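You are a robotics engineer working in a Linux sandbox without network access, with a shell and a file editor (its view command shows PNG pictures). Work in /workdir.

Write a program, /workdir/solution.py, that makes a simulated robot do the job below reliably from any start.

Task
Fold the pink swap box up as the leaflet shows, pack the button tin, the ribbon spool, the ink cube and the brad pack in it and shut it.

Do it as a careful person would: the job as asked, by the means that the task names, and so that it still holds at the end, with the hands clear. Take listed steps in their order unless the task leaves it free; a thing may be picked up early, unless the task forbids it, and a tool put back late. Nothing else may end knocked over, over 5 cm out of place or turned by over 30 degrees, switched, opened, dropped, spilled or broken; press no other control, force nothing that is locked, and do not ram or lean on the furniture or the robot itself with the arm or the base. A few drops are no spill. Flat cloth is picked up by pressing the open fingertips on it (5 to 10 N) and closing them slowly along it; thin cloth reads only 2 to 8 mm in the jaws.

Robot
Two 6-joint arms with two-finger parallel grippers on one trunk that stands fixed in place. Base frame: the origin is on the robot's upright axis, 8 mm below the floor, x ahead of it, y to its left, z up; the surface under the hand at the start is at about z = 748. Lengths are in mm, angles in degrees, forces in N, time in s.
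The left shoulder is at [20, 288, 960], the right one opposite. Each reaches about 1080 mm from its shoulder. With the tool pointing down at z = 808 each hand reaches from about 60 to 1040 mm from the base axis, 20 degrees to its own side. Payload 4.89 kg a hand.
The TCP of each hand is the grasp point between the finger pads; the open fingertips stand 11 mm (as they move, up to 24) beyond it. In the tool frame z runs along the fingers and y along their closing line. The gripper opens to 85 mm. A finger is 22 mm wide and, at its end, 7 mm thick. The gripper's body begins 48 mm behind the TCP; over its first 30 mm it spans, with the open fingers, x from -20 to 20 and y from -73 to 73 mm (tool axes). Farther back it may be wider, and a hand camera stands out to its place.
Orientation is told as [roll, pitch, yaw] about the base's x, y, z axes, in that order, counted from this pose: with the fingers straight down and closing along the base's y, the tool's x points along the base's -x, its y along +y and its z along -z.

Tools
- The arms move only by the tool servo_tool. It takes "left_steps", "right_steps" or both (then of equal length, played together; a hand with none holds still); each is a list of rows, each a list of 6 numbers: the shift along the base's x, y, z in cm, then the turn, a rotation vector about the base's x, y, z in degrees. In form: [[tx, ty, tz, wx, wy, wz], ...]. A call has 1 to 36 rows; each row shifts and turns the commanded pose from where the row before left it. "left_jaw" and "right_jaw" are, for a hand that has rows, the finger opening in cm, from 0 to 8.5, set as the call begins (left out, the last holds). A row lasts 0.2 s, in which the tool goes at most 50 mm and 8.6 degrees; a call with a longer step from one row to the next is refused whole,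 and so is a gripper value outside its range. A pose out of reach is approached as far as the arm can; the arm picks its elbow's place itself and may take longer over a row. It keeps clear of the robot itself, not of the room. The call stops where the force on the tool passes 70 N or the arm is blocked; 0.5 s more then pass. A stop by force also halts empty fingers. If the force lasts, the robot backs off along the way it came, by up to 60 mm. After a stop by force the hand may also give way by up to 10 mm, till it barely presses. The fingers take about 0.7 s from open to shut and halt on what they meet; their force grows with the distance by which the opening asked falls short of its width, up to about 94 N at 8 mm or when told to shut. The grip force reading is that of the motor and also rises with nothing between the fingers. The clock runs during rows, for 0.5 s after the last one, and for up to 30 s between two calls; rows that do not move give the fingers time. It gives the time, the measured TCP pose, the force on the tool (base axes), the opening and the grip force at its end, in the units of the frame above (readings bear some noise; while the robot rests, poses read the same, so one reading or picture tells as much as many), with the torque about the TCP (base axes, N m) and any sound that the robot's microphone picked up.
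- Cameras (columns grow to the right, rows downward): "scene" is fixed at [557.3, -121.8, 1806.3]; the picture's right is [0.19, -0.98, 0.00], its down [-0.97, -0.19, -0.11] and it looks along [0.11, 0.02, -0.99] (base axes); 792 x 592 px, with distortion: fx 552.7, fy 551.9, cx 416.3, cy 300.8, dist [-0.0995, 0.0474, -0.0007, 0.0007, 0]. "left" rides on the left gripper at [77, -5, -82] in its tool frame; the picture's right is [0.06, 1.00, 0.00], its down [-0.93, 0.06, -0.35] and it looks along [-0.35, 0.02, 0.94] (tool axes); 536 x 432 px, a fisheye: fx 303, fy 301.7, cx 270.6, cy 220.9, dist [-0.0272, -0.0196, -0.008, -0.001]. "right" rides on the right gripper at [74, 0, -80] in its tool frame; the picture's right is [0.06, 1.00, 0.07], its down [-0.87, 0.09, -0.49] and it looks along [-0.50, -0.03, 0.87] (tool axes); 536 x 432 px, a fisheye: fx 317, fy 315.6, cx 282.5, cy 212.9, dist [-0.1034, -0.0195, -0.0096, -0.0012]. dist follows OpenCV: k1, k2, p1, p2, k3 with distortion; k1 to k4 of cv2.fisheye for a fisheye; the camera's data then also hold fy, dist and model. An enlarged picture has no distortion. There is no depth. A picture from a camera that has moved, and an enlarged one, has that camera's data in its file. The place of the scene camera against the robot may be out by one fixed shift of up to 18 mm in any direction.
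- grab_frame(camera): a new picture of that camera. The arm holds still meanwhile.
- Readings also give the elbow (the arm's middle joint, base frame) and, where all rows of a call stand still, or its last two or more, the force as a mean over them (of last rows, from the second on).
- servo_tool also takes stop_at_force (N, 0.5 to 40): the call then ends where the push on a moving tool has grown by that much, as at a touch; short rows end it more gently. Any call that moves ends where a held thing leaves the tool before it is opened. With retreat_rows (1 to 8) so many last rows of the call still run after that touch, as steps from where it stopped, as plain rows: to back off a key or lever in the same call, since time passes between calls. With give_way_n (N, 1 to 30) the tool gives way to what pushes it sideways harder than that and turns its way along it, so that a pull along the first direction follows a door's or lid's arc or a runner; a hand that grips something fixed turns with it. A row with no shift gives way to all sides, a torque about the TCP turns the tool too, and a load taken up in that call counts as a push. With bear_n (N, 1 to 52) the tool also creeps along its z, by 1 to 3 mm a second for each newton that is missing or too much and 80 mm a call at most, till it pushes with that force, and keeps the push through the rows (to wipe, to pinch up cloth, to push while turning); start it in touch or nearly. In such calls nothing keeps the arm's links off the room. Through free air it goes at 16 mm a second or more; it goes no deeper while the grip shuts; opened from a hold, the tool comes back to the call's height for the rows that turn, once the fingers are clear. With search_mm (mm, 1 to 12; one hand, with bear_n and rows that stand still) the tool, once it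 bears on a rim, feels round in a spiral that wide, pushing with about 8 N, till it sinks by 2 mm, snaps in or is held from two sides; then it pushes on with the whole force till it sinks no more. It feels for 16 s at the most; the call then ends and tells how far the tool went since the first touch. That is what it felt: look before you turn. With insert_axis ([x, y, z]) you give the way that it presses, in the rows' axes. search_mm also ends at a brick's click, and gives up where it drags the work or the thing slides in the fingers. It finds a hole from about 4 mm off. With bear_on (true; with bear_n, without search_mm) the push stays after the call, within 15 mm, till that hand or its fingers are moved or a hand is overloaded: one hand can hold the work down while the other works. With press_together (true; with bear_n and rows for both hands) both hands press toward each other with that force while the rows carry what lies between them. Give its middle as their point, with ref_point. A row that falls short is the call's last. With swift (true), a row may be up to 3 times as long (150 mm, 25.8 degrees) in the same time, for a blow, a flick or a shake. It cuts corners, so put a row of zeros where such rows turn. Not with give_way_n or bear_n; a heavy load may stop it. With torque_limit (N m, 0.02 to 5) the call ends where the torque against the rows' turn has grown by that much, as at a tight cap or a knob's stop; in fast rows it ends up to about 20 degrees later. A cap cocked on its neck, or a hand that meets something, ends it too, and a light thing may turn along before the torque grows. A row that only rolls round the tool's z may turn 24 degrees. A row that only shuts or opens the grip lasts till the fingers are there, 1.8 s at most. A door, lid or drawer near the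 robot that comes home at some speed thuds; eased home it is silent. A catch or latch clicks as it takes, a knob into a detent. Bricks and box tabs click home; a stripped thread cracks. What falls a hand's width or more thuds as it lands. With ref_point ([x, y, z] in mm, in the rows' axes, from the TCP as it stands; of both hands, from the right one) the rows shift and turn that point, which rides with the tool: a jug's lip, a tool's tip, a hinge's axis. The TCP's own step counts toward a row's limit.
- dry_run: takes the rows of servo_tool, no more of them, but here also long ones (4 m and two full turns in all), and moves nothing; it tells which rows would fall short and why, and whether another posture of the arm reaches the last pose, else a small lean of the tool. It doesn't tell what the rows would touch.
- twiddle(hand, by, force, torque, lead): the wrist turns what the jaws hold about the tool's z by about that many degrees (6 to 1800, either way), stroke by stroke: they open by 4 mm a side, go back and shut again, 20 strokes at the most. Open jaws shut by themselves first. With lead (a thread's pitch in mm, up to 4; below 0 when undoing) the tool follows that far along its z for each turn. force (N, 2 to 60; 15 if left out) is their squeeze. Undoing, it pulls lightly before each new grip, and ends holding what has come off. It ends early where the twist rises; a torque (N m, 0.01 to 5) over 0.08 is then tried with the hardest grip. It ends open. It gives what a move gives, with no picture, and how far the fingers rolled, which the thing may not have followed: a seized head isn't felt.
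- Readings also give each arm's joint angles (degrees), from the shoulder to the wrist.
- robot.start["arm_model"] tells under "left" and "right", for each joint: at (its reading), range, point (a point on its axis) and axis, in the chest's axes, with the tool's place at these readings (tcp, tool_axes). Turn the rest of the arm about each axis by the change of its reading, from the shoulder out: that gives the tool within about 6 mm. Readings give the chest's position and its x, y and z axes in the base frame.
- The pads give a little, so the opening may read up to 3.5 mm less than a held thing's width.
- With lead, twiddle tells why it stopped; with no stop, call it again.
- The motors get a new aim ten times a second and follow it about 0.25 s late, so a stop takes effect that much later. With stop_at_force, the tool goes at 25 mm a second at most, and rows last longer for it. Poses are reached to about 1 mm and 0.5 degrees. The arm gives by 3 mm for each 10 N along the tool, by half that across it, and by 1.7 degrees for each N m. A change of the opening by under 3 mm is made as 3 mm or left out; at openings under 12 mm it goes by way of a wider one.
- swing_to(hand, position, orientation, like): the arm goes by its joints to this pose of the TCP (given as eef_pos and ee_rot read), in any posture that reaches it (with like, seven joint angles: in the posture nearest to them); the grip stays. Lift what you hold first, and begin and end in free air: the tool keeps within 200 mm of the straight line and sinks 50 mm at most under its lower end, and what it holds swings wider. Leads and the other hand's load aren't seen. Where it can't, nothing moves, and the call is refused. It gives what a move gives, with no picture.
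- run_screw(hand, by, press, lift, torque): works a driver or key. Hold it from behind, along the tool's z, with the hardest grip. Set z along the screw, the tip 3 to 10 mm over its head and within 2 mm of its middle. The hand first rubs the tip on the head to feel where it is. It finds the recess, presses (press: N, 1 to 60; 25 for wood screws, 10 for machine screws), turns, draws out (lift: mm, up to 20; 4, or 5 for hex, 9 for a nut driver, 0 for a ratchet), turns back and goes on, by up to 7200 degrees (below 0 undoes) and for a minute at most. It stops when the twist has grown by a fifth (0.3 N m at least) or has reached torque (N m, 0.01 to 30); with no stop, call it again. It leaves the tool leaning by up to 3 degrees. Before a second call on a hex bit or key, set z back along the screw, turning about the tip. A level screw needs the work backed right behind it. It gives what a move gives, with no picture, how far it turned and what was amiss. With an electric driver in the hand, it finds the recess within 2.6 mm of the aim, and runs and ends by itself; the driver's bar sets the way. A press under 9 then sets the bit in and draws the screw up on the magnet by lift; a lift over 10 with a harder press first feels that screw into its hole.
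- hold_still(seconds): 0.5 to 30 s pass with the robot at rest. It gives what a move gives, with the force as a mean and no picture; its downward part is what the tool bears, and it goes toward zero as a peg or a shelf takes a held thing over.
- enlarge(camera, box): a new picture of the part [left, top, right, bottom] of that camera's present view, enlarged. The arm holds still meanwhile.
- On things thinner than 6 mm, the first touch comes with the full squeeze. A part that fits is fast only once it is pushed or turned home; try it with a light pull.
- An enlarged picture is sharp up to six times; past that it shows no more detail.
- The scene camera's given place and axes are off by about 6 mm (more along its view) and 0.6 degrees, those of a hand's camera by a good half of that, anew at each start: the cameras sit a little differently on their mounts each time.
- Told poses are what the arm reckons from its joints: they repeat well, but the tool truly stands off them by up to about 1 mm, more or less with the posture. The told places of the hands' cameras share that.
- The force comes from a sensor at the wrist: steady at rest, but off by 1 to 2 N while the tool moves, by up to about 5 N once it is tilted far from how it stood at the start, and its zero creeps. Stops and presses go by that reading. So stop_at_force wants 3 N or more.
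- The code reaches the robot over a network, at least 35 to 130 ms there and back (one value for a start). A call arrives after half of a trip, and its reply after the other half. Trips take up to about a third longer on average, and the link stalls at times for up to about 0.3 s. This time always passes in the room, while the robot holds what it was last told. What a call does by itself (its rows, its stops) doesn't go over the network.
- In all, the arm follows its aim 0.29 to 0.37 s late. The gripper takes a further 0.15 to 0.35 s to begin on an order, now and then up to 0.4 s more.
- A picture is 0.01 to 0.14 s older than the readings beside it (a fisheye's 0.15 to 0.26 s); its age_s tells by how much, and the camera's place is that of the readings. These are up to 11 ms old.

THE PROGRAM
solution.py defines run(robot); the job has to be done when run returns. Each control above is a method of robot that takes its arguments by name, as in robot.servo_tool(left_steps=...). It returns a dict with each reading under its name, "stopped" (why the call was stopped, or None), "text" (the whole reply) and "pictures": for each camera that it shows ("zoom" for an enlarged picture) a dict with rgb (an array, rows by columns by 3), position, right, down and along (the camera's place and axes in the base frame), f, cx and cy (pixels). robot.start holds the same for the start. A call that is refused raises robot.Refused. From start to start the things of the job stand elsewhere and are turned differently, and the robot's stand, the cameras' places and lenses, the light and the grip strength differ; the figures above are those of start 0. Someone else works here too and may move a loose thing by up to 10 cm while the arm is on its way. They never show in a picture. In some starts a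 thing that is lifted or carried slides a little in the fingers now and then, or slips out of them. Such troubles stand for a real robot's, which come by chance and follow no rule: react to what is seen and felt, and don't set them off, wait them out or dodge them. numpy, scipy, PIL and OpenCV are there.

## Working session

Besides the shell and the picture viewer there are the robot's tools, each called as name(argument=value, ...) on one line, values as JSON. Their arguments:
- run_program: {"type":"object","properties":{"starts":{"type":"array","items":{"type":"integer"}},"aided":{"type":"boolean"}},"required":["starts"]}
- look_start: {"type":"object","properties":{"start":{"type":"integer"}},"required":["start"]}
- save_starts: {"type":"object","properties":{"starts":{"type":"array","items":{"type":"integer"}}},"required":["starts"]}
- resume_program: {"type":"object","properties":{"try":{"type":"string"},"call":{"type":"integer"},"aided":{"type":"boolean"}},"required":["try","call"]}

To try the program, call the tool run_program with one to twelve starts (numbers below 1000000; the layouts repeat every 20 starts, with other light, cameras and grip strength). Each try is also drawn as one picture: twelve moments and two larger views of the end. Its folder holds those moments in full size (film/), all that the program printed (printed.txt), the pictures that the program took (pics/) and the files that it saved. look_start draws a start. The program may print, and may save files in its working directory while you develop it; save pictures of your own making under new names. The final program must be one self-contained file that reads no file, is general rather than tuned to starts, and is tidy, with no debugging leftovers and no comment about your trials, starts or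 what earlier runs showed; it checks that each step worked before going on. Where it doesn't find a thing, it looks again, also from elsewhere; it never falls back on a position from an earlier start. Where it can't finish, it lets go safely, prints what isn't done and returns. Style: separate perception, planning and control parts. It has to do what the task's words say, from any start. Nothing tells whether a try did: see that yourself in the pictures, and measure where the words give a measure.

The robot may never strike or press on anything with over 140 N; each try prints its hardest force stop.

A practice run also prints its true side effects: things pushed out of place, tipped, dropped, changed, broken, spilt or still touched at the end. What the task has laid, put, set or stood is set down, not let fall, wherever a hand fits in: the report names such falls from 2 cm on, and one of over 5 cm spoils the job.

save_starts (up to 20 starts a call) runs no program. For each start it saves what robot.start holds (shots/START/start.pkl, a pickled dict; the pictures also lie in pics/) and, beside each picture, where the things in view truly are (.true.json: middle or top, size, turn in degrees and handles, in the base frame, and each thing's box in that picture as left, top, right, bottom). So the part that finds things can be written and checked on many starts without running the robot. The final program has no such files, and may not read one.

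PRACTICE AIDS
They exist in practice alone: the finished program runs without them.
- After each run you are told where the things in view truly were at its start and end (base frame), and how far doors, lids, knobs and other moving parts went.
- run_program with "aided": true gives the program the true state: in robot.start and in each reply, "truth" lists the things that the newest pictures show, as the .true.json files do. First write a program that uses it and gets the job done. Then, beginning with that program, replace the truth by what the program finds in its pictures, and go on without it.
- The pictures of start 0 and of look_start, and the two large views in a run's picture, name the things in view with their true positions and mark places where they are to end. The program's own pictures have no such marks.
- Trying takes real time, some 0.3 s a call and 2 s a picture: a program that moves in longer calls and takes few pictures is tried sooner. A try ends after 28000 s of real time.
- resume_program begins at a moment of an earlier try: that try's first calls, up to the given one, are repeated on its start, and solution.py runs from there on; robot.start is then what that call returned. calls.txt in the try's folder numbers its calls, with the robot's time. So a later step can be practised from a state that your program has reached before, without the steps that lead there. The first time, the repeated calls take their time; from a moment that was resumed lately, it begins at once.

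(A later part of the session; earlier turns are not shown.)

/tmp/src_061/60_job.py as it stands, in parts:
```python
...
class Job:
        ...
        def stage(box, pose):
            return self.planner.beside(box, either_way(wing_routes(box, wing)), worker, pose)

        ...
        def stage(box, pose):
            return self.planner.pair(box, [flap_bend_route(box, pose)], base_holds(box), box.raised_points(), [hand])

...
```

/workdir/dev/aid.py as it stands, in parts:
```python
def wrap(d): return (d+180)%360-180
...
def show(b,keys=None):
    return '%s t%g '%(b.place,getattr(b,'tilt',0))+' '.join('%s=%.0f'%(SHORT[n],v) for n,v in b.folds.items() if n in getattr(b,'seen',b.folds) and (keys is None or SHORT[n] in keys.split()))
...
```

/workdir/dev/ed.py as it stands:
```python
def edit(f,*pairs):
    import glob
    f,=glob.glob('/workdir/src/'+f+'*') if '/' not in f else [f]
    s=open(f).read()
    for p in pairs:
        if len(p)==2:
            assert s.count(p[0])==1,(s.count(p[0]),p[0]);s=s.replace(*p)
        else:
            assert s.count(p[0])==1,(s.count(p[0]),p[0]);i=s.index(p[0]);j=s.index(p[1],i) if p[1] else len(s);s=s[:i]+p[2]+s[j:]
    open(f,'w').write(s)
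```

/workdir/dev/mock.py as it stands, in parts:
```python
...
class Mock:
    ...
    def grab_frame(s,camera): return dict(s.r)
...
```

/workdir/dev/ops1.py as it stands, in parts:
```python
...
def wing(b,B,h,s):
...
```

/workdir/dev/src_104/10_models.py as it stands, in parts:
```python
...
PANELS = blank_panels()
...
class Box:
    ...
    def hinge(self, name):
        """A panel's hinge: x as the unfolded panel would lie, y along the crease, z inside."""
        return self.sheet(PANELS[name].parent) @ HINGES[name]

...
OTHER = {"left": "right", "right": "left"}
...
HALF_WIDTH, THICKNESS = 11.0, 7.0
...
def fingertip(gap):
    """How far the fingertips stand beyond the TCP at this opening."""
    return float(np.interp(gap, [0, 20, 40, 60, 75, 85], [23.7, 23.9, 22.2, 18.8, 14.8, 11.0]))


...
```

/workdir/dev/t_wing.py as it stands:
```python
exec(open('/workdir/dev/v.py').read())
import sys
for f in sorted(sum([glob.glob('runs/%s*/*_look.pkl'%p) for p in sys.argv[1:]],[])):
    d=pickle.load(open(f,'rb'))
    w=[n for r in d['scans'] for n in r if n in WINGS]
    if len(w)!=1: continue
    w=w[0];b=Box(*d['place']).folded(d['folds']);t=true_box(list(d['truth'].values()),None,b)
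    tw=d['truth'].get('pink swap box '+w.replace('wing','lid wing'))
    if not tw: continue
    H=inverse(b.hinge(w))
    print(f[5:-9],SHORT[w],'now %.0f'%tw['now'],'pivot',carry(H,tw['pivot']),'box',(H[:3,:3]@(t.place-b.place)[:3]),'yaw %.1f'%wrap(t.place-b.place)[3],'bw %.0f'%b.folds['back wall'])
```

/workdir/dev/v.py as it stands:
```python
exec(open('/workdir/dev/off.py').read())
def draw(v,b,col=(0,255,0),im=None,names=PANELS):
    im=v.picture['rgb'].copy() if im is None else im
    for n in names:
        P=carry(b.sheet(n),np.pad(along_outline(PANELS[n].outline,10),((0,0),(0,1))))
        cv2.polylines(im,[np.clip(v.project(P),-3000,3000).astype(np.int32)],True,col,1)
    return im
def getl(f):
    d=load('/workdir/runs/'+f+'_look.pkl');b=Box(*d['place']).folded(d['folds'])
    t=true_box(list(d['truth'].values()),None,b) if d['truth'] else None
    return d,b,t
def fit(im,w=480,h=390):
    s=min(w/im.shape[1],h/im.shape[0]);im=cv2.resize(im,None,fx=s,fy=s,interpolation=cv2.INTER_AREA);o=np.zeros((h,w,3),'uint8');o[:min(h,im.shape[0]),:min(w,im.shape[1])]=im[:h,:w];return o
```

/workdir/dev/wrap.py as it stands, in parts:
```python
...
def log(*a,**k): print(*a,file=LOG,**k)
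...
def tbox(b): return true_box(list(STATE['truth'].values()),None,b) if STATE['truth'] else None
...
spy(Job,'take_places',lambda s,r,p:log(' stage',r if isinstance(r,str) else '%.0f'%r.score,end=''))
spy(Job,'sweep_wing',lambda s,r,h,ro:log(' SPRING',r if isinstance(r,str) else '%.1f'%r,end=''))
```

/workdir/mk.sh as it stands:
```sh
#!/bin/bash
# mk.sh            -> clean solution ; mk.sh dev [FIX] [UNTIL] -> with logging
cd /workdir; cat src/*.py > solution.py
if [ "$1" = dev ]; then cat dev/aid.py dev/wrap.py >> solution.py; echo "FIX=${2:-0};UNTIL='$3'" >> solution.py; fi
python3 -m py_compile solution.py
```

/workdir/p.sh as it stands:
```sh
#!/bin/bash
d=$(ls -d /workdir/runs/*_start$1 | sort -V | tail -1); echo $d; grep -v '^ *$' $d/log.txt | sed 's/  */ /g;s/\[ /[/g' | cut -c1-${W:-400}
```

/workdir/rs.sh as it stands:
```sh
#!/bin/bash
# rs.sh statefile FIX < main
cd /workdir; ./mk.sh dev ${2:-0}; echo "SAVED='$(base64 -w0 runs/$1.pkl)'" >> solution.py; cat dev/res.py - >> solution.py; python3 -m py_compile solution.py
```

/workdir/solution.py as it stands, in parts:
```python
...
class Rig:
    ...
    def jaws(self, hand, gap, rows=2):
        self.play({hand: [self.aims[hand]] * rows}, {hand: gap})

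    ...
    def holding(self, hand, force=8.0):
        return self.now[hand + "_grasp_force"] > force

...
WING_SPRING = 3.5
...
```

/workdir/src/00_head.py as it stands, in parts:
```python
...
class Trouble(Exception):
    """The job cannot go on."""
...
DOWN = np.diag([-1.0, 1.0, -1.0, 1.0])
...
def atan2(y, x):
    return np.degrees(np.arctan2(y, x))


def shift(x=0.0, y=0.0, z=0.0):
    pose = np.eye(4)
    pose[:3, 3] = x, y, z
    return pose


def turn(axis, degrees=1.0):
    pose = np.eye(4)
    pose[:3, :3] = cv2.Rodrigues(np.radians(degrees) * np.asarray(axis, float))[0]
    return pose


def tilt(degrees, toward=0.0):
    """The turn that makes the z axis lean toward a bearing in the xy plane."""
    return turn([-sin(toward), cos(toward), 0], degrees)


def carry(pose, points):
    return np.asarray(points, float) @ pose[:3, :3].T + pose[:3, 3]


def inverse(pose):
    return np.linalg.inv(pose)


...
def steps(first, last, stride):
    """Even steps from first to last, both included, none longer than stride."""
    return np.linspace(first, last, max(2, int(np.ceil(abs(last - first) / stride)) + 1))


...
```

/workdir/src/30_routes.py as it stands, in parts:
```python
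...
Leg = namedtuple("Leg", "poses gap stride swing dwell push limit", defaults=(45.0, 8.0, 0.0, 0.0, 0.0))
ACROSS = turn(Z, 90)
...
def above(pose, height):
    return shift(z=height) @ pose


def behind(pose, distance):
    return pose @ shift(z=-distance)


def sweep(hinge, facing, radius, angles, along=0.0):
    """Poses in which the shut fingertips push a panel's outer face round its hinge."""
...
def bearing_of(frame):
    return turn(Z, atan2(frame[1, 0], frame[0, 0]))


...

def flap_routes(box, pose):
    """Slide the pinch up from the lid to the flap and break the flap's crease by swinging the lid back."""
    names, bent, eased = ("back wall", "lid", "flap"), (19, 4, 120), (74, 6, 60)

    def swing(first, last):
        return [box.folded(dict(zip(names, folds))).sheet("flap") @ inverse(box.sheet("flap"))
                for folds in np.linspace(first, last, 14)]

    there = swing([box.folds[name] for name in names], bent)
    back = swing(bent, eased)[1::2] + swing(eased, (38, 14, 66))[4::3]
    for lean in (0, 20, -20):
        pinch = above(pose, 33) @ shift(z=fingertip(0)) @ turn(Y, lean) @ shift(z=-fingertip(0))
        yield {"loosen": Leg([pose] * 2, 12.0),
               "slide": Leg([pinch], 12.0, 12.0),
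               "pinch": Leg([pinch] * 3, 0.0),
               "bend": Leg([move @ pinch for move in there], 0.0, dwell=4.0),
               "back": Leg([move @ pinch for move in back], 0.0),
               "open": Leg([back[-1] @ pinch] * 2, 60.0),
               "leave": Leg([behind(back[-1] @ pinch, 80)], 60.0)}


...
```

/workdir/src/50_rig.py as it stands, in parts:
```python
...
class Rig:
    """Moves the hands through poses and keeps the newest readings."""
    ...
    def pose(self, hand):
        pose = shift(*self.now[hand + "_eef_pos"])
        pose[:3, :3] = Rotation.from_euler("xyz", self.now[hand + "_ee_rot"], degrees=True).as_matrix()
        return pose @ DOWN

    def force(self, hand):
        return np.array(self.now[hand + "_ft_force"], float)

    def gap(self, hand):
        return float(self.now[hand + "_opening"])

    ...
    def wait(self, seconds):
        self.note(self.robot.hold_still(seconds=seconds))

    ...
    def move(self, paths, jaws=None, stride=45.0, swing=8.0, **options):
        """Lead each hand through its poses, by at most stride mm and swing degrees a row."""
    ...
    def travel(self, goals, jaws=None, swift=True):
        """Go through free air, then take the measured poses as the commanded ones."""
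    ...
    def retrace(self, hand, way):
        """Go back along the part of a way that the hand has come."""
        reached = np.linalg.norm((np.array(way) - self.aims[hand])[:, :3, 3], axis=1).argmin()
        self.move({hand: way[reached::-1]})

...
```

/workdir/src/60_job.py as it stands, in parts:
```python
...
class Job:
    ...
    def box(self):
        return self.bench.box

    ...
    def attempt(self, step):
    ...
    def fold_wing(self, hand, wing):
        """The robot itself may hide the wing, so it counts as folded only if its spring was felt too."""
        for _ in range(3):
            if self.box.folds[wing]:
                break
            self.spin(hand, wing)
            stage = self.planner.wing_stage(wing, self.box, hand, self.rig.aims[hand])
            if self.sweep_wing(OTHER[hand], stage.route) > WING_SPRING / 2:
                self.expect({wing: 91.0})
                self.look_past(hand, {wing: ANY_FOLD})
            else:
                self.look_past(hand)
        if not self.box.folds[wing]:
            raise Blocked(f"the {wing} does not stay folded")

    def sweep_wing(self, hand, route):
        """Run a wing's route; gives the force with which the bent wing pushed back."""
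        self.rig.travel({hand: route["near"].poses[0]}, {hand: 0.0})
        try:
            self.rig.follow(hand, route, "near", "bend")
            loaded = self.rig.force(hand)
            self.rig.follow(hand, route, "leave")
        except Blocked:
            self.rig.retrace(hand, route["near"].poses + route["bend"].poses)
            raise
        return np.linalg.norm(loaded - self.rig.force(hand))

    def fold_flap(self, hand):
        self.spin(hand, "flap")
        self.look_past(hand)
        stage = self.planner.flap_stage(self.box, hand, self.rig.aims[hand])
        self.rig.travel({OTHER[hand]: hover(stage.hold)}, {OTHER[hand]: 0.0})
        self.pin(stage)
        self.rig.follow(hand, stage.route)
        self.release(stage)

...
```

```bash
cd /workdir && W=600 ./p.sh 102; python3 dev/t_wing.py 105
```

```text
/workdir/runs/105_start102
# shape_lid t=383 c0 spin l lw 36 45 spin l rw 32 -105 spin l f 35 -15 gl 0.5 0.94 stage 39 press r 34N l: [1 1 1] tow -1.2mm -3N grip 16N dwell 4N 34N f=-4 iw=86 wt=94 l=15 bw=79
 L1 0.85 fw=90 wt=90 iw=90 bw=54 l=35 ls=90 rs=90 lfe=90 rfe=90 lbe=89 rbe=87 lw=-2
 spin l lw 36 45 l: [0 0 0] r:near+bend [-3 7 -3] t4 bw=51 l=37 f=1 lbe=89 rbe=88 SPRING ! BLOCKED stopped in row 12 (right hand): the force on the tool changed by as much as was asked; the commanded pose now lies on the row's line, as far along as the tool got
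 L2 moved [20. -6. 3.] err [2.2 0.5 0.5 0.4] 0.87 bw=30 l=24 lw=35
# shape_lid 1 t=468 c42 spin l lw 37 0 spin l rw 34 -210 spin l f 35 0 gl 1.9 0.83 stage 39 press r 33N l: [1 0 0] tow 0.4mm -3N grip 16N dwell 4N 32N f=-3 iw=86 wt=94 l=15 bw=78
 L3 0.83 bw=59(+4) l=31 f=-3(-4) lw=2(-32) rw=-8(-8)
 spin l lw 38 0 l: [0 -1 0] dwell 3N 4N lw=164 bw=53 wt=94 r:near+bend [-1 1 -4] t1 bw=53 l=35 f=0 lbe=89 rbe=88 dwell 0N 5N lw=96 bw=53 wt=94 r:leave [1 4 -2] t1 bw=53 l=35 f=0 lbe=89 rbe=88 SPRING 3.3
 L4 err [2.8 0.5 0.5 0.3] 0.78 bw=59(+6) l=30(-5) lw=91(-5) rw=-7(-7)
 spin l rw 35 -150 l: [0 -1 -1] r:near+bend [2 1 -3] t3 bw=53 l=35 f=1 lbe=89 rbe=88 SPRING !
 STOP@87 None ['left hand out of reach, approached as far as the arm can: row 1 (row 1: joint 3 at its end (1 is at the shoulder); short by 12.0 mm and 0.0 degrees)']
 STOP@88 None ['left hand out of reach, approached as far as the arm can: row 1 (row 1: joint 3 at its end (1 is at the shoulder); short by 11.0 mm and 0.0 degrees)']
 STOP@89 None ['left hand out of reach, approached as far as the arm can: row 1 (row 1: joint 3 at its end (1 is at the shoulder); short by 13.0 mm and 1.0 degrees)']
 STOP@90 None ['left hand out of reach, approached as far as the arm can: row 1 (row 1: joint 3 at its end (1 is at the shoulder); short by 11.0 mm and 1.0 degrees)']
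 STOP@91 None ['left hand out of reach, approached as far as the arm can: row 1 (row 1: joint 3 at its end (1 is at the shoulder); short by 13.0 mm and 1.0 degrees)']
 BLOCKED stopped in row 12 (right hand): the force on the tool changed by as much as was asked; the commanded pose now lies on the row's line, as far along as the tool got
 STOP@93 None ['left hand out of reach, approached as far as the arm can: row 1 (row 1: joint 3 at its end (1 is at the shoulder); short by 12.0 mm and 0.0 degrees)']
 STOP@94 None ['left hand out of reach, approached as far as the arm can: row 1 (row 1: joint 3 at its end (1 is at the shoulder); short by 11.0 mm and 0.0 degrees)']
 STOP@95 None ['left hand out of reach, approached as far as the arm can: row 1 (row 1: joint 3 at its end (1 is at the shoulder); short by 18.0 mm and 0.0 degrees)']
 STOP@96 None ['left hand out of reach, approached as far as the arm can: row 1 (row 1: joint 3 at its end (1 is at the shoulder); short by 17.0 mm and 0.0 degrees)']
 STOP@97 None ['left hand out of reach, approached as far as the arm can: row 1 (row 1: joint 3 at its end (1 is at the shoulder); short by 15.0 mm and 0.0 degrees)']
 STOP@98 None ['left hand out of reach, approached as far as the arm can: row 1 (row 1: joint 3 at its end (1 is at the shoulder); short by 14.0 mm and 1.0 degrees)']
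 STOP@99 None ['left hand out of reach, approached as far as the arm can: row 1 (row 1: joint 3 at its end (1 is at the shoulder); short by 13.0 mm and 1.0 degrees)']
 STOP@100 None ['left hand out of reach, approached as far as the arm can: row 1 (row 1: joint 3 at its end (1 is at the shoulder); short by 20.0 mm and 1.0 degrees)']
 STOP@101 None ['left hand out of reach, approached as far as the arm can: row 1 (row 1: joint 3 at its end (1 is at the shoulder); short by 19.0 mm and 1.0 degrees)']
 STOP@102 None ['left hand out of reach, approached as far as the arm can: row 1 (row 1: joint 3 at its end (1 is at the shoulder); short by 17.0 mm and 1.0 degrees)']
 L5 moved [9. 20. -3.] 0.85 iw=90(+4) bw=32 l=25 f=2 lw=96 rw=36
# shape_lid 2 t=591 c106 spin r rw 4 -15 spin r f 11 -15 spin r rw 36 -60 spin r f 34 -45 gl 1.1 0.84 stage 17 press l 28N r: [1 -1 2] tow -1.8mm -1N grip 16N dwell 28N 4N f=-4 iw=86 wt=94 l=15 bw=79
 L6 err [0.5 2.1 0.5 0. ] 0.84 bw=60(+4) l=30 f=-5(-5) rw=11(-25)
 spin r rw 35 -60 r: [0 0 0] dwell 4N 3N rw=164 lw=96 wt=94 l:near+bend [1 -3 0] t1 bw=54 l=35 f=0 lbe=89 rbe=88 dwell 3N 1N lw=96 rw=96 wt=94 l:leave [-2 0 2] t1 bw=54 l=35 f=0 lbe=89 rbe=88 SPRING 4.7
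 L7 err [2.8 1. 0.6 0.1] 0.89 bw=54 l=35 f=-0 rw=92(-4)
 spin r f 35 30 r: [0 1 1] 
 L8 err [2.5 2.2 0.6 -0. ] 0.87 bw=59(+5) l=30(-5) f=2 lw=98 rw=90(-6)
 press l 29N dwell 28N 4N f=113 iw=86 wt=94 l=27 rw=96 r: [-1 -1 0] 
 L9 err [2.1 1.7 0.6 -0.1] 0.90 iw=90(+4) bw=16 l=25 f=62 lw=96 rw=95
105_start102/004 lw now 96 pivot [ 1.3 10.6 -0. ] box [0.9 0.5 1.8] yaw 0.2 bw 57
105_start102/007 rw now 96 pivot [  2.2 -11.2  -0.2] box [ 1.4 -0.5  1.3] yaw -0.3 bw 57
```

```bash
cd /workdir && cat dev/x_wing.py; sed -n 212,245p runs/105_start102/calls.txt | cut -c1-150; grep -n "def show" -A8 dev/aid.py;  grep -n "def true_box" -A28 dev/aid.py
```

```text
def main(job):
    f=Rig.follow
    def follow(s,h,route,*n):
        if 'bend' in route and route['bend'].limit==14:
            f(s,h,route,'near');b=job.box;hinge=b.hinge('left wing');o=OTHER[h]
            p0=route['bend'].poses[0];facing=p0@DOWN;facing[:3,3]=0
            for a in (-20,-5,3,8,13,18,25,35,45,60,75,90,110):
                s.move({h:sweep(hinge,facing,np.interp(a,*SPIRAL),[a])});s.robot.grab_frame(camera=o);s.robot.grab_frame(camera='scene');t=tbox(b)
                log('\n',a,(b.pose[:3,:3].T@s.force(h)).round(1),'T%.2f g%.1f/%.0f'%(s.now[o+'_ft_torque'][2],s.gap(o),s.now[o+'_grasp_force']),t and show(t,'lw'),end='')
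                if np.linalg.norm(s.force(h))>12: break
            raise Trouble('end')
        f(s,h,route,*n)
    Rig.follow=follow
    with contextlib.suppress(Trouble): job.attempt(job.todo[0][1])
212 383.1 s enlarge
213 400.7 s servo_tool
214 400.8 s grab_frame
215 400.9 s grab_frame
216 403.2 s servo_tool
217 404.2 s servo_tool
218 405.6 s servo_tool
219 409.4 s servo_tool
220 411.2 s servo_tool
221 412.5 s servo_tool
222 414.1 s servo_tool
223 415.4 s servo_tool
224 416.7 s servo_tool
225 418.1 s servo_tool
226 419.4 s servo_tool
227 420.4 s servo_tool
228 425.0 s hold_still
229 426.8 s servo_tool
230 428.3 s servo_tool
231 430.3 s servo_tool
232 430.4 s enlarge
233 430.5 s enlarge
234 435.2 s servo_tool
235 438.1 s servo_tool
236 439.4 s servo_tool
237 444.9 s servo_tool
238 448.2 s servo_tool
239 450.5 s servo_tool
240 451.9 s servo_tool
241 453.2 s servo_tool
242 454.8 s servo_tool
243 455.9 s servo_tool
244 456.9 s servo_tool
245 458.6 s servo_tool
23:def show(b,keys=None):
24-    return '%s t%g '%(b.place,getattr(b,'tilt',0))+' '.join('%s=%.0f'%(SHORT[n],v) for n,v in b.folds.items() if n in getattr(b,'seen',b.folds) and (keys is None or SHORT[n] in keys.split()))
25-def zoom(robot,P,half,name):
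26-    c=robot.start.setdefault('pictures',{}).get('scene')
27-    if c is None: c=robot.start['pictures']['scene']=robot.grab_frame(camera='scene')['pictures']['scene']
28-    d=np.array(P)-c['position'];z=d@c['along'];u=c['f']*(d@c['right'])/z+c['cx'];v=c['f']*(d@c['down'])/z+c['cy'];k=half*c['f']/z
29-    r=robot.enlarge(camera='scene',box=[int(max(0,u-k*4/3)),int(max(0,v-k)),int(min(792,u+k*4/3)),int(min(592,v+k))])
30-    cv2.imwrite(name+'.jpg',r['pictures']['zoom']['rgb'][...,::-1]);return r
31-def snap(robot,cam,name):
8:def true_box(tr,z0=None,prev=None):
9-    A=[];B=[];folds={};y0=None
10-    for x in tr:
11-        n=x['name'][14:]
12-        if x['name']=='pink swap box':A.append((0,0));B.append(x['centre'][:2]);zz=x['foot_top_z'][0];y0=x['yaw'];tl=x['tilt']
13-        elif n in PIV:A.append(PIV[n]);B.append(x['pivot'][:2])
14-        if 'moves' in x: folds[TN.get(n,n)]=x['now']
15-    if y0 is None:
16-        b=prev.folded(folds);b.seen=folds;b.tilt=-1;return b
17-    A=np.array(A,float)@[1,1j];B=np.array(B,float)@[1,1j]
18-    a=np.angle(np.sum((B-B.mean())*np.conj(A-A.mean()))+3300*np.exp(1j*np.radians(y0)));c=B.mean()-A.mean()*np.exp(1j*a)
19-    b=Box(c.real,c.imag,zz if z0 is None else z0,np.degrees(a))
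20-    if prev: b.folds.update(prev.folds)
21-    b.folds.update(folds);b.seen=folds;b.tilt=tl
22-    return b
23-def show(b,keys=None):
24-    return '%s t%g '%(b.place,getattr(b,'tilt',0))+' '.join('%s=%.0f'%(SHORT[n],v) for n,v in b.folds.items() if n in getattr(b,'seen',b.folds) and (keys is None or SHORT[n] in keys.split()))
25-def zoom(robot,P,half,name):
26-    c=robot.start.setdefault('pictures',{}).get('scene')
27-    if c is None: c=robot.start['pictures']['scene']=robot.grab_frame(camera='scene')['pictures']['scene']
28-    d=np.array(P)-c['position'];z=d@c['along'];u=c['f']*(d@c['right'])/z+c['cx'];v=c['f']*(d@c['down'])/z+c['cy'];k=half*c['f']/z
29-    r=robot.enlarge(camera='scene',box=[int(max(0,u-k*4/3)),int(max(0,v-k)),int(min(792,u+k*4/3)),int(min(592,v+k))])
30-    cv2.imwrite(name+'.jpg',r['pictures']['zoom']['rgb'][...,::-1]);return r
31-def snap(robot,cam,name):
32-    r=robot.grab_frame(camera=cam);cv2.imwrite(name+'.jpg',r['pictures'][cam]['rgb'][...,::-1]);return r
33-def patch_start(robot):
34-    rg=[[-170,170],[-95,112],[0,0],[2,164],[-66,273],[-170,170],[-175,175]]
35-    robot.start.setdefault('arm_model',{'left':{'point':[[60,420,0]],'range':rg},'right':{'point':[[60,-420,0]],'range':rg}})
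```

```bash
cd /workdir && cat > dev/x_wing2.py <<'P'
def main(job):
    f=Rig.follow
    def follow(s,h,route,*n):
        if 'bend' in route and route['bend'].limit==14:
            f(s,h,route,'near');b=job.box;hinge=b.hinge('left wing');o=OTHER[h];H=inverse(hinge)
            p0=route['bend'].poses[0];facing=p0@DOWN;facing[:3,3]=0
            for p in PATH(above(hinge,28),facing,route):
                s.move({h:[p]});s.robot.grab_frame(camera=h);s.robot.grab_frame(camera='scene');t=tbox(b);tw=STATE['truth'].get('pink swap box left lid wing')
                log('\n tip',carry(H@s.pose(h),(0,0,fingertip(0)))[[0,2]].round(),'piv',tw and carry(H,tw['pivot']).round(),'F',(hinge[:3,:3].T@s.force(h)).round(1),'T%.2f g%.1f/%.0f'%(s.now[o+'_ft_torque'][2],s.gap(o),s.now[o+'_grasp_force']),t and show(t,'lw bw'),end='')
                if np.linalg.norm(s.force(h))>12: break
            raise Trouble('end')
        f(s,h,route,*n)
    Rig.follow=follow
    with contextlib.suppress(Trouble): job.attempt(job.todo[0][1])
P
(cat dev/x_wing2.py; echo "def PATH(hinge,facing,route): return route['bend'].poses") | ./rs.sh 104_start102/state_212
```

```text
(no output)
```

resume_program(try="104_start102", call=212, aided=true)

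```text
start 102: the simulator could not run this start; take another
```

```bash
cd /workdir && W=600 ./p.sh 102
```

```text
/workdir/runs/106_start102
# shape_lid t=383 c0 spin l lw 36 45 spin l rw 32 -105 spin l f 35 -15 gl 0.7 0.92 stage 39 press r 32N l: [1 0 3] tow -3.0mm -2N grip 16N dwell 4N 32N f=-4 iw=86 wt=94 l=17 bw=78
 L1 0.86 fw=90 wt=90 iw=90 bw=53 l=36 ls=90 rs=90 lfe=90 rfe=90 lbe=89 rbe=87 lw=-2
 spin l lw 36 45 l: [0 0 0] r:near [2 4 -2] t0 bw=52 l=37 f=-0 lbe=89 rbe=88 
 tip [29. -28.] piv [-1. 11. -0.] F [-0.5 1.9 -4. ] T0.01 g2.9/16 [625.8 71.9 749. 22.4] t0 bw=52 lw=0
 tip [32. -19.] piv [-1. 11. -0.] F [-1.7 2.2 -4.5] T0.00 g2.9/15 [625.8 71.9 749. 22.4] t0 bw=52 lw=0
 tip [34. -7.] piv [-1. 12. 2.] F [-1.4 0.6 -6.9] T0.23 g3.2/15 [628.4 71.8 749. 23.6] t0 bw=52 lw=5
 tip [33. 10.] piv [-2. 12. 12.] F [-0.7 0.2 -7.7] T0.45 g5.8/18 [640.9 77.4 749. 30. ] t0 bw=53 lw=10
 tip [31. 22.] piv [-4. 12. 19.] F [-0.3 -0.7 -8. ] T0.53 g7.2/20 [649.3 83. 749. 34.6] t0 bw=53 lw=12
 tip [27. 28.] piv [-6. 13. 24.] F [2.7 -0.3 -8.1] T0.55 g8.3/20 [656.3 86.8 749. 37.3] t1 bw=52 lw=14
 tip [20. 34.] piv [-10. 13. 28.] F [4.8 1.8 -7.9] T0.59 g10.1/19 [663.1 92.1 749. 40.9] t1 bw=52 lw=15
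 tip [12. 33.] piv [-11. 13. 31.] F [6.1 2.3 -8.2] T0.64 g10.4/20 [667.3 94. 749. 42.5] t1 bw=52 lw=16
 tip [3. 41.] piv [-11. 13. 31.] F [5.3 1.9 -7.8] T0.70 g10.4/20 [667.3 94. 749. 42.6] t1 bw=52 lw=43
 tip [-6. 43.] piv [-10. 13. 30.] F [5.5 1.8 -5.5] T0.46 g10.4/20 [666.4 94.4 749. 42.2] t1 bw=51 lw=66
 tip [-11. 40.] piv [-14. 13. 26.] F [13.6 2.4 -2.9] T0.47 g9.7/20 [669.7 95.7 749. 40.4] t2 bw=50 lw=73
```

```bash
cd /workdir && cat > dev/x_hook.py <<'P'
def wing_routes(box, name):
    hinge, bend = above(box.hinge(name), 28), 169
    angles = steps(-60, bend, 16)
    leads = np.interp(angles, (0, 25, 70, 105), (0, 3, 3, 0))
    for lean in (55, 65, 75):
        facing = bearing_of(hinge @ turn(Y, -40)) @ tilt(lean) @ ACROSS
        ahead = [shift(*(lead * hinge[:3, 2])) @ pose
                 for lead, pose in zip(leads, sweep(hinge, facing, 34, angles))]
        ahead = sweep(hinge, facing, 48, [-45]) + ahead[2:]
        back = sweep(hinge, facing, 34, steps(bend - 20, 70, 25))
        yield {"near": Leg([behind(ahead[0], 90), ahead[0]], 0.0),
               "bend": Leg(ahead[1:], 0.0, dwell=5.0, limit=14.0),
               "leave": Leg(back + [behind(back[-1], 110)], 0.0, dwell=0.5)}
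P
(cat dev/x_hook.py dev/x_wing2.py; echo "def PATH(hinge,facing,route): return route['bend'].poses+route['leave'].poses") | ./rs.sh 104_start102/state_212
```

```text
(no output)
```

resume_program(try="104_start102", call=212, aided=true)

```text
start 102: the program ran to its end; ended at 443 s after 51 calls; force stops 0; side effects: swap lid is still touched; swap flap is still touched; swap left dust is still touched; picture: runs/107_start102/film.png
truly, at the start (base frame, mm): pink swap box middle [619.0, 73.0, 750.0], turned -22.0 degrees; button tin middle [644.0, -370.0, 765.0], turned 70.0 degrees; pink swap box inside top [620.0, 75.0, 752.0], turned -22.0 degrees; ribbon spool middle [596.0, -256.0, 764.0], turned -110.0 degrees; ink cube middle [679.0, -313.0, 765.0], turned 156.0 degrees; brad pack middle [579.0, -330.0, 764.0], turned -95.0 degrees; pink swap box front wall middle [579.0, -26.0, 750.0], turned to -0.0 degrees (shut 90.0, open 0.0); pink swap box wall top middle [568.0, -52.0, 750.0], turned to -0.0 degrees (shut 90.0, open 0.0); pink swap box left front ear middle [470.0, 18.0, 750.0], turned to -0.0 degrees (shut 90.0, open 0.0); pink swap box left side middle [511.0, 117.0, 750.0], turned to 0.0 degrees (shut 90.0, open 0.0); pink swap box inner wall middle [557.0, -78.0, 750.0], turned to -0.0 degrees (shut 90.0, open 0.0); supplies board middle [641.0, -311.0, 752.0], turned 66.0 degrees; pink swap box right front ear middle [686.0, -71.0, 750.0], turned to -0.0 degrees (shut 90.0, open 0.0); pink swap box right side middle [727.0, 29.0, 750.0], turned to 0.0 degrees (shut 90.0, open 0.0); pink swap box back wall middle [659.0, 172.0, 750.0], turned to -0.0 degrees (shut 90.0, open 0.0); pink swap box left back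 ear middle [551.0, 215.0, 750.0], turned to 0.0 degrees (shut 90.0, open 0.0)
truly, at the end (base frame, mm): pink swap box middle [667.0, 59.0, 753.0], turned -6.0 degrees; button tin middle [644.0, -370.0, 765.0], turned 70.0 degrees; pink swap box inside top [667.0, 61.0, 754.0], turned -6.0 degrees; ribbon spool middle [596.0, -256.0, 764.0], turned -110.0 degrees; ink cube middle [679.0, -313.0, 765.0], turned 156.0 degrees; brad pack middle [579.0, -330.0, 764.0], turned -95.0 degrees; pink swap box lid flap middle [672.0, 175.0, 965.0], turned to 0.6 degrees (shut 90.0, open 0.0); pink swap box left lid wing middle [570.0, 175.0, 869.0], turned to 27.0 degrees (shut 90.0, open 0.0); pink swap box lid middle [675.0, 173.0, 869.0], turned to 37.6 degrees (shut 90.0, open 0.0); pink swap box right lid wing middle [781.0, 163.0, 875.0], turned to 0.0 degrees (shut 90.0, open 0.0); pink swap box left back ear middle [611.0, 144.0, 776.0], turned to 88.7 degrees (shut 90.0, open 0.0); pink swap box back wall middle [676.0, 156.0, 773.0], turned to 51.4 degrees (shut 90.0, open 0.0); pink swap box left side middle [576.0, 68.0, 775.0], turned to 90.4 degrees (shut 90.0, open 0.0); pink swap box right back ear middle [737.0, 132.0, 779.0], turned to 88.3 degrees (shut 90.0, open 0.0); pink swap box right side middle [757.0, 50.0, 781.0], turned to 91.5 degrees (shut 90.0, open 0.0); pink swap box left front ear middle [597.0, -13.0, 776.0], turned to 89.6 degrees (shut 90.0, open 0.0)
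truly, parts that move: pink swap box front wall turns from 90 (shut) to 0 (open) degrees: -0 at the start, -0 to 90.5 on the way, 89.5 at the end; pink swap box wall top turns from 90 (shut) to 0 (open) degrees: -0 at the start, -0 to 97.5 on the way, 93.5 at the end; pink swap box left front ear turns from 90 (shut) to 0 (open) degrees: -0 at the start, -73.2 to 149 on the way, 89.6 at the end; pink swap box left side turns from 90 (shut) to 0 (open) degrees: 0 at the start, 0 to 159.2 on the way, 90.4 at the end; pink swap box inner wall turns from 90 (shut) to 0 (open) degrees: -0 at the start, -0 to 108.9 on the way, 85.6 at the end; pink swap box right front ear turns from 90 (shut) to 0 (open) degrees: -0 at the start, -70.8 to 150.1 on the way, 89.6 at the end; pink swap box right side turns from 90 (shut) to 0 (open) degrees: 0 at the start, 0 to 158.5 on the way, 91.5 at the end; pink swap box back wall turns from 90 (shut) to 0 (open) degrees: -0 at the start, -0.1 to 79 on the way, 51.4 at the end
```

```bash
cd /workdir && W=600 ./p.sh 102
```

```text
/workdir/runs/107_start102
# shape_lid t=383 c0 spin l lw 39 0 spin l rw 37 -75 spin l f 35 -15 gl 0.7 0.92 stage 39 press r 32N l: [0 1 1] tow -0.3mm -5N grip 16N dwell 4N 32N f=-4 iw=86 wt=94 l=15 bw=79
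 L1 0.86 fw=90 wt=90 iw=90 bw=54 l=35 ls=90 rs=90 lfe=90 rfe=90 lbe=89 rbe=87 lw=-2
 spin l lw 39 0 l: [0 1 0] r:near [-1 3 -2] t0 bw=54 l=36 f=-0 lbe=89 rbe=88 
 tip [34. -28.] piv [-1. 12. -1.] F [1.5 1.3 -3.7] T0.00 g2.9/15 [627.4 72.9 749. -22.5] t0 bw=54 lw=0
 tip [38. -20.] piv [-1. 12. -1.] F [1.8 1.9 -3.7] T0.01 g2.9/15 [627.4 72.9 749. -22.6] t0 bw=54 lw=0
 tip [40. -11.] piv [-1. 12. 2.] F [2.9 1.5 -5.4] T0.21 g3.2/15 [628.9 71.1 749. -21.8] t0 bw=54 lw=5
 tip [39. 0.] piv [-2. 13. 7.] F [3.6 0.9 -7.5] T0.40 g4.3/16 [635. 67.9 749. -18.6] t0 bw=54 lw=10
 tip [37. 10.] piv [-2. 13. 12.] F [5.8 0.1 -7. ] T0.44 g5.8/18 [643.3 65.3 749. -14.9] t0 bw=53 lw=13
 tip [33. 18.] piv [-4. 13. 16.] F [7.3 1.2 -6.7] T0.50 g6.8/19 [650.8 63.1 749. -12. ] t1 bw=52 lw=15
 tip [26. 24.] piv [-4. 13. 16.] F [7. 1.5 -6.8] T0.47 g6.8/20 [650.6 63.3 749. -11.7] t1 bw=52 lw=28
 tip [20. 27.] piv [-7. 14. 20.] F [9.4 0.3 -6.8] T0.52 g7.6/20 [657.9 61.1 749. -9.3] t1 bw=52 lw=29
 tip [12. 27.] piv [-9. 14. 25.] F [11.6 1.8 -6.9] T0.57 g9.4/20 [667. 59. 749. -5.7] t2 bw=51 lw=27
```

```bash
cd /workdir && python3 - <<'P'
exec(open('dev/ed.py').read())
edit('30',('def wing_routes(box, name):','def flap_routes','''def wing_routes(box, name):
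    """Sweep a wing of the upright lid round, near its top, where that pries least at the lid's pinch."""
    hinge, bend = above(box.hinge(name), 28), 169
    for lean in (55, 65, 75):
        facing = bearing_of(hinge) @ tilt(lean) @ ACROSS
        start, *first = sweep(hinge, facing, 34, [-40, *steps(8, 72, 13)])
        back = sweep(hinge, facing, 34, steps(bend - 20, 70, 25))
        yield {"near": Leg([behind(start, 90), start], 0.0),
               "break": Leg(first, 0.0),
               "bend": Leg(sweep(hinge, facing, 34, steps(84, bend, 13)), 0.0),
               "leave": Leg(back + [behind(back[-1], 110)], 0.0, dwell=0.5)}


def twisted(pose, pinch, wing, twist):
    """A pose turned along with a lid that twists in its pinch under the push on a wing."""
    return pinch @ turn(Z, np.sign(PANELS[wing].hinge[0]) * twist) @ inverse(pinch) @ pose


'''))
edit('60',('if self.sweep_wing(OTHER[hand], stage.route) >','if self.sweep_wing(OTHER[hand], wing, stage.route) >'),
('    def sweep_wing(self, hand, route):','    def fold_flap','''    def sweep_wing(self, hand, wing, route):
        """Run a wing's route; gives the force with which the bent wing pushed back."""
        self.rig.travel({hand: route["near"].poses[0]}, {hand: 0.0})
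        try:
            self.rig.follow(hand, route, "near")
            self.bend_wing(hand, wing, route)
            self.rig.wait(5.0)
            loaded = self.rig.force(hand)
            self.rig.follow(hand, route, "leave")
        except Blocked:
            self.rig.retrace(hand, route["near"].poses + route["break"].poses + route["bend"].poses)
            raise
        return np.linalg.norm(loaded - self.rig.force(hand))

    def bend_wing(self, hand, wing, route):
        """The lid may twist away and pry a light pinch open; that opening tells how far to go along."""
        pinch, shut = self.rig.aims[OTHER[hand]], self.rig.gap(OTHER[hand])
        twist = 0.0
        for pose in route["break"].poses:
            self.rig.move({hand: [twisted(pose, pinch, wing, twist)]}, stop_at_force=10.0)
            twist = min(atan2(self.rig.gap(OTHER[hand]) - shut, 2 * HALF_WIDTH), 24.0)
        rest = [twisted(pose, pinch, wing, twist * max(0.8 - k / 4, 0))
                for k, pose in enumerate(route["bend"].poses)]
        self.rig.move({hand: rest}, stop_at_force=12.0)

'''))
edit('dev/wrap.py',("lambda s,r,h,ro:log(' SPRING'","lambda s,r,h,w,ro:log(' SPRING'"))
P
cat >> dev/wrap.py <<'P'
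_bw=Job.bend_wing
def bend_wing(job,h,wing,route):
    mv=Rig.move;H=inverse(job.box.hinge(wing));o=OTHER[h];f0=job.rig.force(h)
    def move(s,*a,**k):
        try: mv(s,*a,**k)
        finally:
            if STATE.get('fine'): s.robot.grab_frame(camera=h);s.robot.grab_frame(camera='scene')
            t=tbox(job.box);tw=STATE['truth'].get('pink swap box '+wing.replace('wing','lid wing'))
            if STATE.get('fine'): log('\n tip',carry(H@s.pose(h),(0,0,fingertip(0)))[[0,2]].round(),'piv',tw and carry(H,tw['pivot']).round(),'F',(H[:3,:3]@(s.force(h)-f0)).round(1),'T%.2f g%.1f/%.0f'%(s.now[o+'_ft_torque'][2],s.gap(o),s.now[o+'_grasp_force']),t and show(t,'lw rw bw'),end='')
            else: log(' g%.1f/%.0fN'%(s.gap(o),np.linalg.norm(s.force(h)-f0)),end='')
    Rig.move=move
    try: _bw(job,h,wing,route)
    finally: Rig.move=mv
Job.bend_wing=bend_wing
P
./rs.sh 104_start102/state_212 <<E
def main(job): STATE['fine']=1;job.attempt(job.shape_lid)
E
```

```text
(no output)
```

resume_program(try="104_start102", call=212, aided=true)

```text
start 102: the program ran to its end; ended at 635 s after 174 calls; force stops 0; side effects: none; picture: runs/108_start102/film.png
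truly, at the start (base frame, mm): pink swap box middle [619.0, 73.0, 750.0], turned -22.0 degrees; button tin middle [644.0, -370.0, 765.0], turned 70.0 degrees; pink swap box inside top [620.0, 75.0, 752.0], turned -22.0 degrees; ribbon spool middle [596.0, -256.0, 764.0], turned -110.0 degrees; ink cube middle [679.0, -313.0, 765.0], turned 156.0 degrees; brad pack middle [579.0, -330.0, 764.0], turned -95.0 degrees; pink swap box front wall middle [579.0, -26.0, 750.0], turned to -0.0 degrees (shut 90.0, open 0.0); pink swap box wall top middle [568.0, -52.0, 750.0], turned to -0.0 degrees (shut 90.0, open 0.0); pink swap box left front ear middle [470.0, 18.0, 750.0], turned to -0.0 degrees (shut 90.0, open 0.0); pink swap box left side middle [511.0, 117.0, 750.0], turned to 0.0 degrees (shut 90.0, open 0.0); pink swap box inner wall middle [557.0, -78.0, 750.0], turned to -0.0 degrees (shut 90.0, open 0.0); supplies board middle [641.0, -311.0, 752.0], turned 66.0 degrees; pink swap box right front ear middle [686.0, -71.0, 750.0], turned to -0.0 degrees (shut 90.0, open 0.0); pink swap box right side middle [727.0, 29.0, 750.0], turned to 0.0 degrees (shut 90.0, open 0.0); pink swap box back wall middle [659.0, 172.0, 750.0], turned to -0.0 degrees (shut 90.0, open 0.0); pink swap box left back ear middle [551.0, 215.0, 750.0], turned to 0.0 degrees (shut 90.0, open 0.0)
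truly, at the end (base frame, mm): pink swap box middle [648.0, 96.0, 750.0], turned 171.0 degrees; button tin middle [644.0, -370.0, 765.0], turned 70.0 degrees; pink swap box inside top [648.0, 95.0, 752.0], turned 171.0 degrees; ribbon spool middle [596.0, -256.0, 764.0], turned -110.0 degrees; ink cube middle [679.0, -313.0, 765.0], turned 156.0 degrees; brad pack middle [579.0, -330.0, 764.0], turned -95.0 degrees; pink swap box lid flap middle [610.0, -139.0, 886.0], turned to 61.3 degrees (shut 90.0, open 0.0); pink swap box right lid wing middle [537.0, -64.0, 832.0], turned to 98.2 degrees (shut 90.0, open 0.0); pink swap box lid middle [618.0, -88.0, 815.0], turned to 25.7 degrees (shut 90.0, open 0.0); pink swap box left lid wing middle [705.0, -91.0, 832.0], turned to 94.1 degrees (shut 90.0, open 0.0); pink swap box right back ear middle [573.0, 28.0, 774.0], turned to 87.4 degrees (shut 90.0, open 0.0); pink swap box wall top middle [661.0, 174.0, 800.0], turned to 93.5 degrees (shut 90.0, open 0.0); pink swap box right side middle [559.0, 111.0, 775.0], turned to 91.4 degrees (shut 90.0, open 0.0); pink swap box back wall middle [631.0, -8.0, 757.0], turned to 16.3 degrees (shut 90.0, open 0.0); pink swap box front wall middle [661.0, 177.0, 775.0], turned to 89.5 degrees (shut 90.0, open 0.0); pink swap box inner wall middle [660.0, 170.0, 775.0], turned to 85.7 degrees (shut 90.0, open 0.0)
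truly, parts that move: pink swap box front wall turns from 90 (shut) to 0 (open) degrees: -0 at the start, -0 to 89.5 on the way, 89.5 at the end; pink swap box wall top turns from 90 (shut) to 0 (open) degrees: -0 at the start, -0 to 93.5 on the way, 93.5 at the end; pink swap box left front ear turns from 90 (shut) to 0 (open) degrees: -0 at the start, -0 to 89.6 on the way, 89.6 at the end; pink swap box left side turns from 90 (shut) to 0 (open) degrees: 0 at the start, 0 to 90.4 on the way, 90.3 at the end; pink swap box inner wall turns from 90 (shut) to 0 (open) degrees: -0 at the start, -0 to 85.7 on the way, 85.7 at the end; pink swap box right front ear turns from 90 (shut) to 0 (open) degrees: -0 at the start, -0 to 89.6 on the way, 89.6 at the end; pink swap box right side turns from 90 (shut) to 0 (open) degrees: 0 at the start, 0 to 91.5 on the way, 91.4 at the end; pink swap box back wall turns from 90 (shut) to 0 (open) degrees: -0 at the start, -0 to 80.4 on the way, 16.3 at the end
```

```bash
cd /workdir && W=400 ./p.sh 102
```

```text
/workdir/runs/108_start102
# shape_lid t=383 c0 spin l lw 36 45 spin l rw 32 -105 spin l f 35 -15 gl 1.1 0.93 stage 39 press r 32N l: [0 1 1] tow -1.1mm -5N grip 16N dwell 4N 33N f=-4 iw=86 wt=94 l=15 bw=79
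 L1 0.85 fw=90 wt=90 iw=90 bw=54 l=36 ls=90 rs=90 lfe=90 rfe=90 lbe=89 rbe=87 lw=-2
 spin l lw 35 45 l: [0 0 0] r:near [1 3 -1] t0 bw=54 l=36 f=-0 lbe=89 rbe=88 
 tip [34. -9.] piv [-1. 12. 1.] F [0.1 0.2 -2.6] T0.22 g3.2/15 [629. 72.9 749. 23.9] t0 bw=54 lw=5 rw=0
 tip [34. -0.] piv [-1. 13. 5.] F [1.1 -0.9 -4. ] T0.36 g4.3/16 [634.9 75. 749. 26.7] t0 bw=54 lw=8 rw=0
 tip [31. 12.] piv [-3. 13. 13.] F [2.8 -0.8 -4.1] T0.41 g6.1/19 [645. 79.9 749. 31.7] t0 bw=53 lw=11 rw=0
 tip [25. 27.] piv [-7. 13. 23.] F [5.8 -0.7 -4.8] T0.57 g8.6/20 [659.2 89.1 749. 38.7] t1 bw=52 lw=14 rw=0
 tip [15. 42.] piv [-10. 14. 30.] F [6.1 0.4 -3.8] T0.62 g10.8/20 [667.7 95.9 749. 43.4] t1 bw=51 lw=30 rw=0
 tip [3. 52.] piv [-10. 14. 30.] F [5. 1.7 -4. ] T0.58 g11.2/20 [667.6 96. 749. 43.6] t1 bw=51 lw=59 rw=0
 tip [-32. 20.] piv [-6. 15. -4.] F [2. 2.7 3.1] T-0.13 g3.2/15 [636.8 75.7 749. 22.2] t3 bw=50 lw=160 rw=0 dwell 5N 4N lw=161 l=41 bw=50 wt=94 dwell 1N 5N l=42 lw=94 bw=49 wt=94 r:leave [1 4 -2] t3 bw=49 l=42 f=0 lbe=89 rbe=88 SPRING 3.7
 L2 moved [10. 3. 1.] err [-0.5 2.3 0.5 1.1] 0.60 bw=59(+11) l=30(-11) f=-6(-7) lw=91 rw=-10(-10)
 spin l rw 35 -150 l: [0 0 1] r:near [-2 -3 -2] t3 bw=48 l=41 f=0 lbe=89 rbe=88 
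 tip [35. -8.] piv [-3. -6. 4.] F [0. -0.2 -0.8] T-0.05 g2.9/16 [633.3 77.6 749. -127.4] t3 bw=48 lw=94 rw=0
 tip [36. -1.] piv [-4. -7. 6.] F [-0.4 0.8 -2.3] T-0.28 g3.2/16 [634.1 81.4 749. -128.5] t2 bw=48 lw=94 rw=6
 tip [34. 7.] piv [-5. -7. 11.] F [2.9 0.3 -3.2] T-0.40 g4.3/16 [638.1 86.9 749. -131. ] t2 bw=49 lw=94 rw=9
 tip [29. 20.] piv [-7. -8. 20.] F [4.4 -0.2 -4.1] T-0.49 g6.5/19 [645.7 96. 749. -136.4] t2 bw=49 lw=94 rw=11
 tip [20. 35.] piv [-11. -8. 31.] F [4.6 -0.2 -3.6] T-0.59 g9.4/19 [657. 108. 749. -143.9] t2 bw=49 lw=94 rw=13
 tip [7. 51.] piv [-15. -8. 38.] F [6.1 -1.1 -3.6] T-0.66 g11.2/20 [666.9 115.7 749. -148.8] t2 bw=50 lw=94 rw=33
 tip [-13. 34.] piv [-18. -11. 12.] F [3.6 -0.6 -2.2] T-0.36 g4.3/17 [654. 103.8 749. -132.4] t2 bw=51 lw=94 rw=83 SPRING !
 STOP@86 None ['left hand out of reach, approached as far as the arm can: row 4 (row 4: joint 3 at its end (1 is at the shoulder); short by 19.0 mm and 0.0 degrees)']
 STOP@87 None ['left hand out of reach, approached as far as the arm can: row 1 (row 1: joint 3 at its end (1 is at the shoulder); short by 14.0 mm and 1.0 degrees)']
 STOP@88 None ['left hand out of reach, approached as far as the arm can: row 1 (row 1: joint 3 at its end (1 is at the shoulder); short by 12.0 mm and 1.0 degrees)']
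 STOP@89 None ['left hand out of reach, approached as far as the arm can: row 1 (row 1: joint 3 at its end (1 is at the shoulder); short by 10.0 mm and 1.0 degrees)']
 STOP@90 None ['left hand out of reach, approached as far as the arm can: row 1 (row 1: joint 3 at its end (1 is at the shoulder); short by 8.0 mm and 1.0 degrees)']
 BLOCKED stopped in row 7 (right hand): the force on the tool changed by as much as was asked; the commanded pose now lies on the row's line, as far along as the tool got
 STOP@92 None ['left hand out of reach, approached as far as the arm can: row 1 (row 1: joint 3 at its end (1 is at the shoulder); short by 12.0 mm and 0.0 degrees)']
 STOP@93 None ['left hand out of reach, approached as far as the arm can: row 1 (row 1: joint 3 at its end (1 is at the shoulder); short by 11.0 mm and 0.0 degrees)']
 STOP@94 None ['left hand out of reach, approached as far as the arm can: row 1 (row 1: joint 3 at its end (1 is at the shoulder); short by 18.0 mm and 0.0 degrees)']
 STOP@95 None ['left hand out of reach, approached as far as the arm can: row 1 (row 1: joint 3 at its end (1 is at the shoulder); short by 18.0 mm and 0.0 degrees)']
 STOP@96 None ['left hand out of reach, approached as far as the arm can: row 1 (row 1: joint 3 at its end (1 is at the shoulder); short by 17.0 mm and 0.0 degrees)']
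 STOP@97 None ['left hand out of reach, approached as far as the arm can: row 1 (row 1: joint 3 at its end (1 is at the shoulder); short by 16.0 mm and 0.0 degrees)']
 STOP@98 None ['left hand out of reach, approached as far as the arm can: row 1 (row 1: joint 3 at its end (1 is at the shoulder); short by 16.0 mm and 1.0 degrees)']
 STOP@99 None ['left hand out of reach, approached as far as the arm can: row 1 (row 1: joint 3 at its end (1 is at the shoulder); short by 15.0 mm and 1.0 degrees)']
 STOP@100 None ['left hand out of reach, approached as far as the arm can: row 1 (row 1: joint 3 at its end (1 is at the shoulder); short by 22.0 mm and 1.0 degrees)']
 STOP@101 None ['left hand out of reach, approached as far as the arm can: row 1 (row 1: joint 3 at its end (1 is at the shoulder); short by 21.0 mm and 1.0 degrees)']
 L3 moved [11. 20. -2.] 0.87 iw=90(+4) bw=32 l=25 f=1 lw=94 rw=44
# shape_lid 1 t=523 c105 spin r rw 36 -60 spin r f 35 -15 gl 1.0 0.74 stage 38 press l 34N r: [-2 0 1] tow -2.1mm -2N grip 16N dwell 34N 4N f=-4 iw=86 wt=94 l=15 bw=79
 L4 err [0.1 2.5 0.5 0. ] 0.82 bw=58 l=33 f=-5(-5) rw=6(-38)
 spin r rw 36 -60 r: [0 0 0] l:near [-1 0 1] t1 bw=54 l=35 f=-0 lbe=89 rbe=88 
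 tip [35. -8.] piv [0. -10. 2.] F [-0.8 1.2 0.3] T0.00 g2.9/15 [648.3 97.6 749. 171.4] t1 bw=54 lw=94 rw=44
 tip [34. 0.] piv [0. -10. 2.] F [-0.3 -0.3 0.1] T0.00 g2.9/15 [648.3 97.4 749. 171.4] t1 bw=54 lw=94 rw=44
 tip [31. 6.] piv [0. -10. 2.] F [0.1 0.3 -0.2] T0.00 g2.9/15 [648.3 97.4 749. 171.4] t1 bw=54 lw=94 rw=44
 tip [26. 13.] piv [0. -10. 2.] F [-0.5 1.1 0.2] T0.01 g2.9/15 [648.3 97.4 749. 171.4] t1 bw=54 lw=94 rw=44
 tip [21. 17.] piv [0. -10. 2.] F [1.8 -0. 0. ] T-0.07 g3.2/15 [649.7 97.4 749. 170.9] t1 bw=54 lw=94 rw=54
 tip [14. 22.] piv [-1. -10. 3.] F [2.6 0.3 -1. ] T-0.15 g3.2/15 [650.6 97.9 749. 170.6] t1 bw=54 lw=94 rw=67
 tip [-32. 20.] piv [-0. -10. 0.] F [1.9 -0.5 3.1] T0.14 g3.2/15 [648.7 95.9 749. 171.8] t1 bw=54 lw=94 rw=167 dwell 4N 3N rw=167 lw=94 wt=94 dwell 2N 1N lw=94 rw=98 wt=94 l:leave [-1 -1 2] t1 bw=54 l=35 f=0 lbe=89 rbe=88 SPRING 3.0
 L5 err [2.1 1.6 0.5 -0.1] 0.89 bw=55 l=35 f=-0 rw=90(-8)
 spin r f 35 0 r: [0 0 1] 
 L6 err [3.1 1. 0.5 0.1] 0.89 rw=90(-8)
 press l 28N dwell 28N 4N f=114 iw=86 wt=94 l=26 rw=98 r: [-1 -1 1] 
 L7 err [2.2 1.8 0.5 -0.1] 0.91 bw=15 l=28 f=60 lw=93 rw=98
```

```bash
cd /workdir && python3 - <<'P'
exec(open('dev/ed.py').read())
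edit('60',('''            if self.sweep_wing(OTHER[hand], wing, stage.route) > WING_SPRING / 2:
''','''            spring = self.sweep_wing(OTHER[hand], wing, stage.route)
            self.let_settle(hand)
            if spring > WING_SPRING / 2:
'''),
('''    def sweep_wing(self, hand, wing, route):''','''    def let_settle(self, hand):
        """The box tips in a light pinch; that is loosened for a moment, so that it stands flat again."""
        if not self.rig.holding(hand, 24.0):
            for gap in (12.0, 0.0):
                self.rig.jaws(hand, gap, 3)

    def sweep_wing(self, hand, wing, route):'''))
P
./mk.sh dev 0 pack; grep -c let_settle solution.py
```

```text
2
```

```bash
cd /workdir && ./mk.sh dev && tail -1 solution.py
```

```text
FIX=0;UNTIL=''
```

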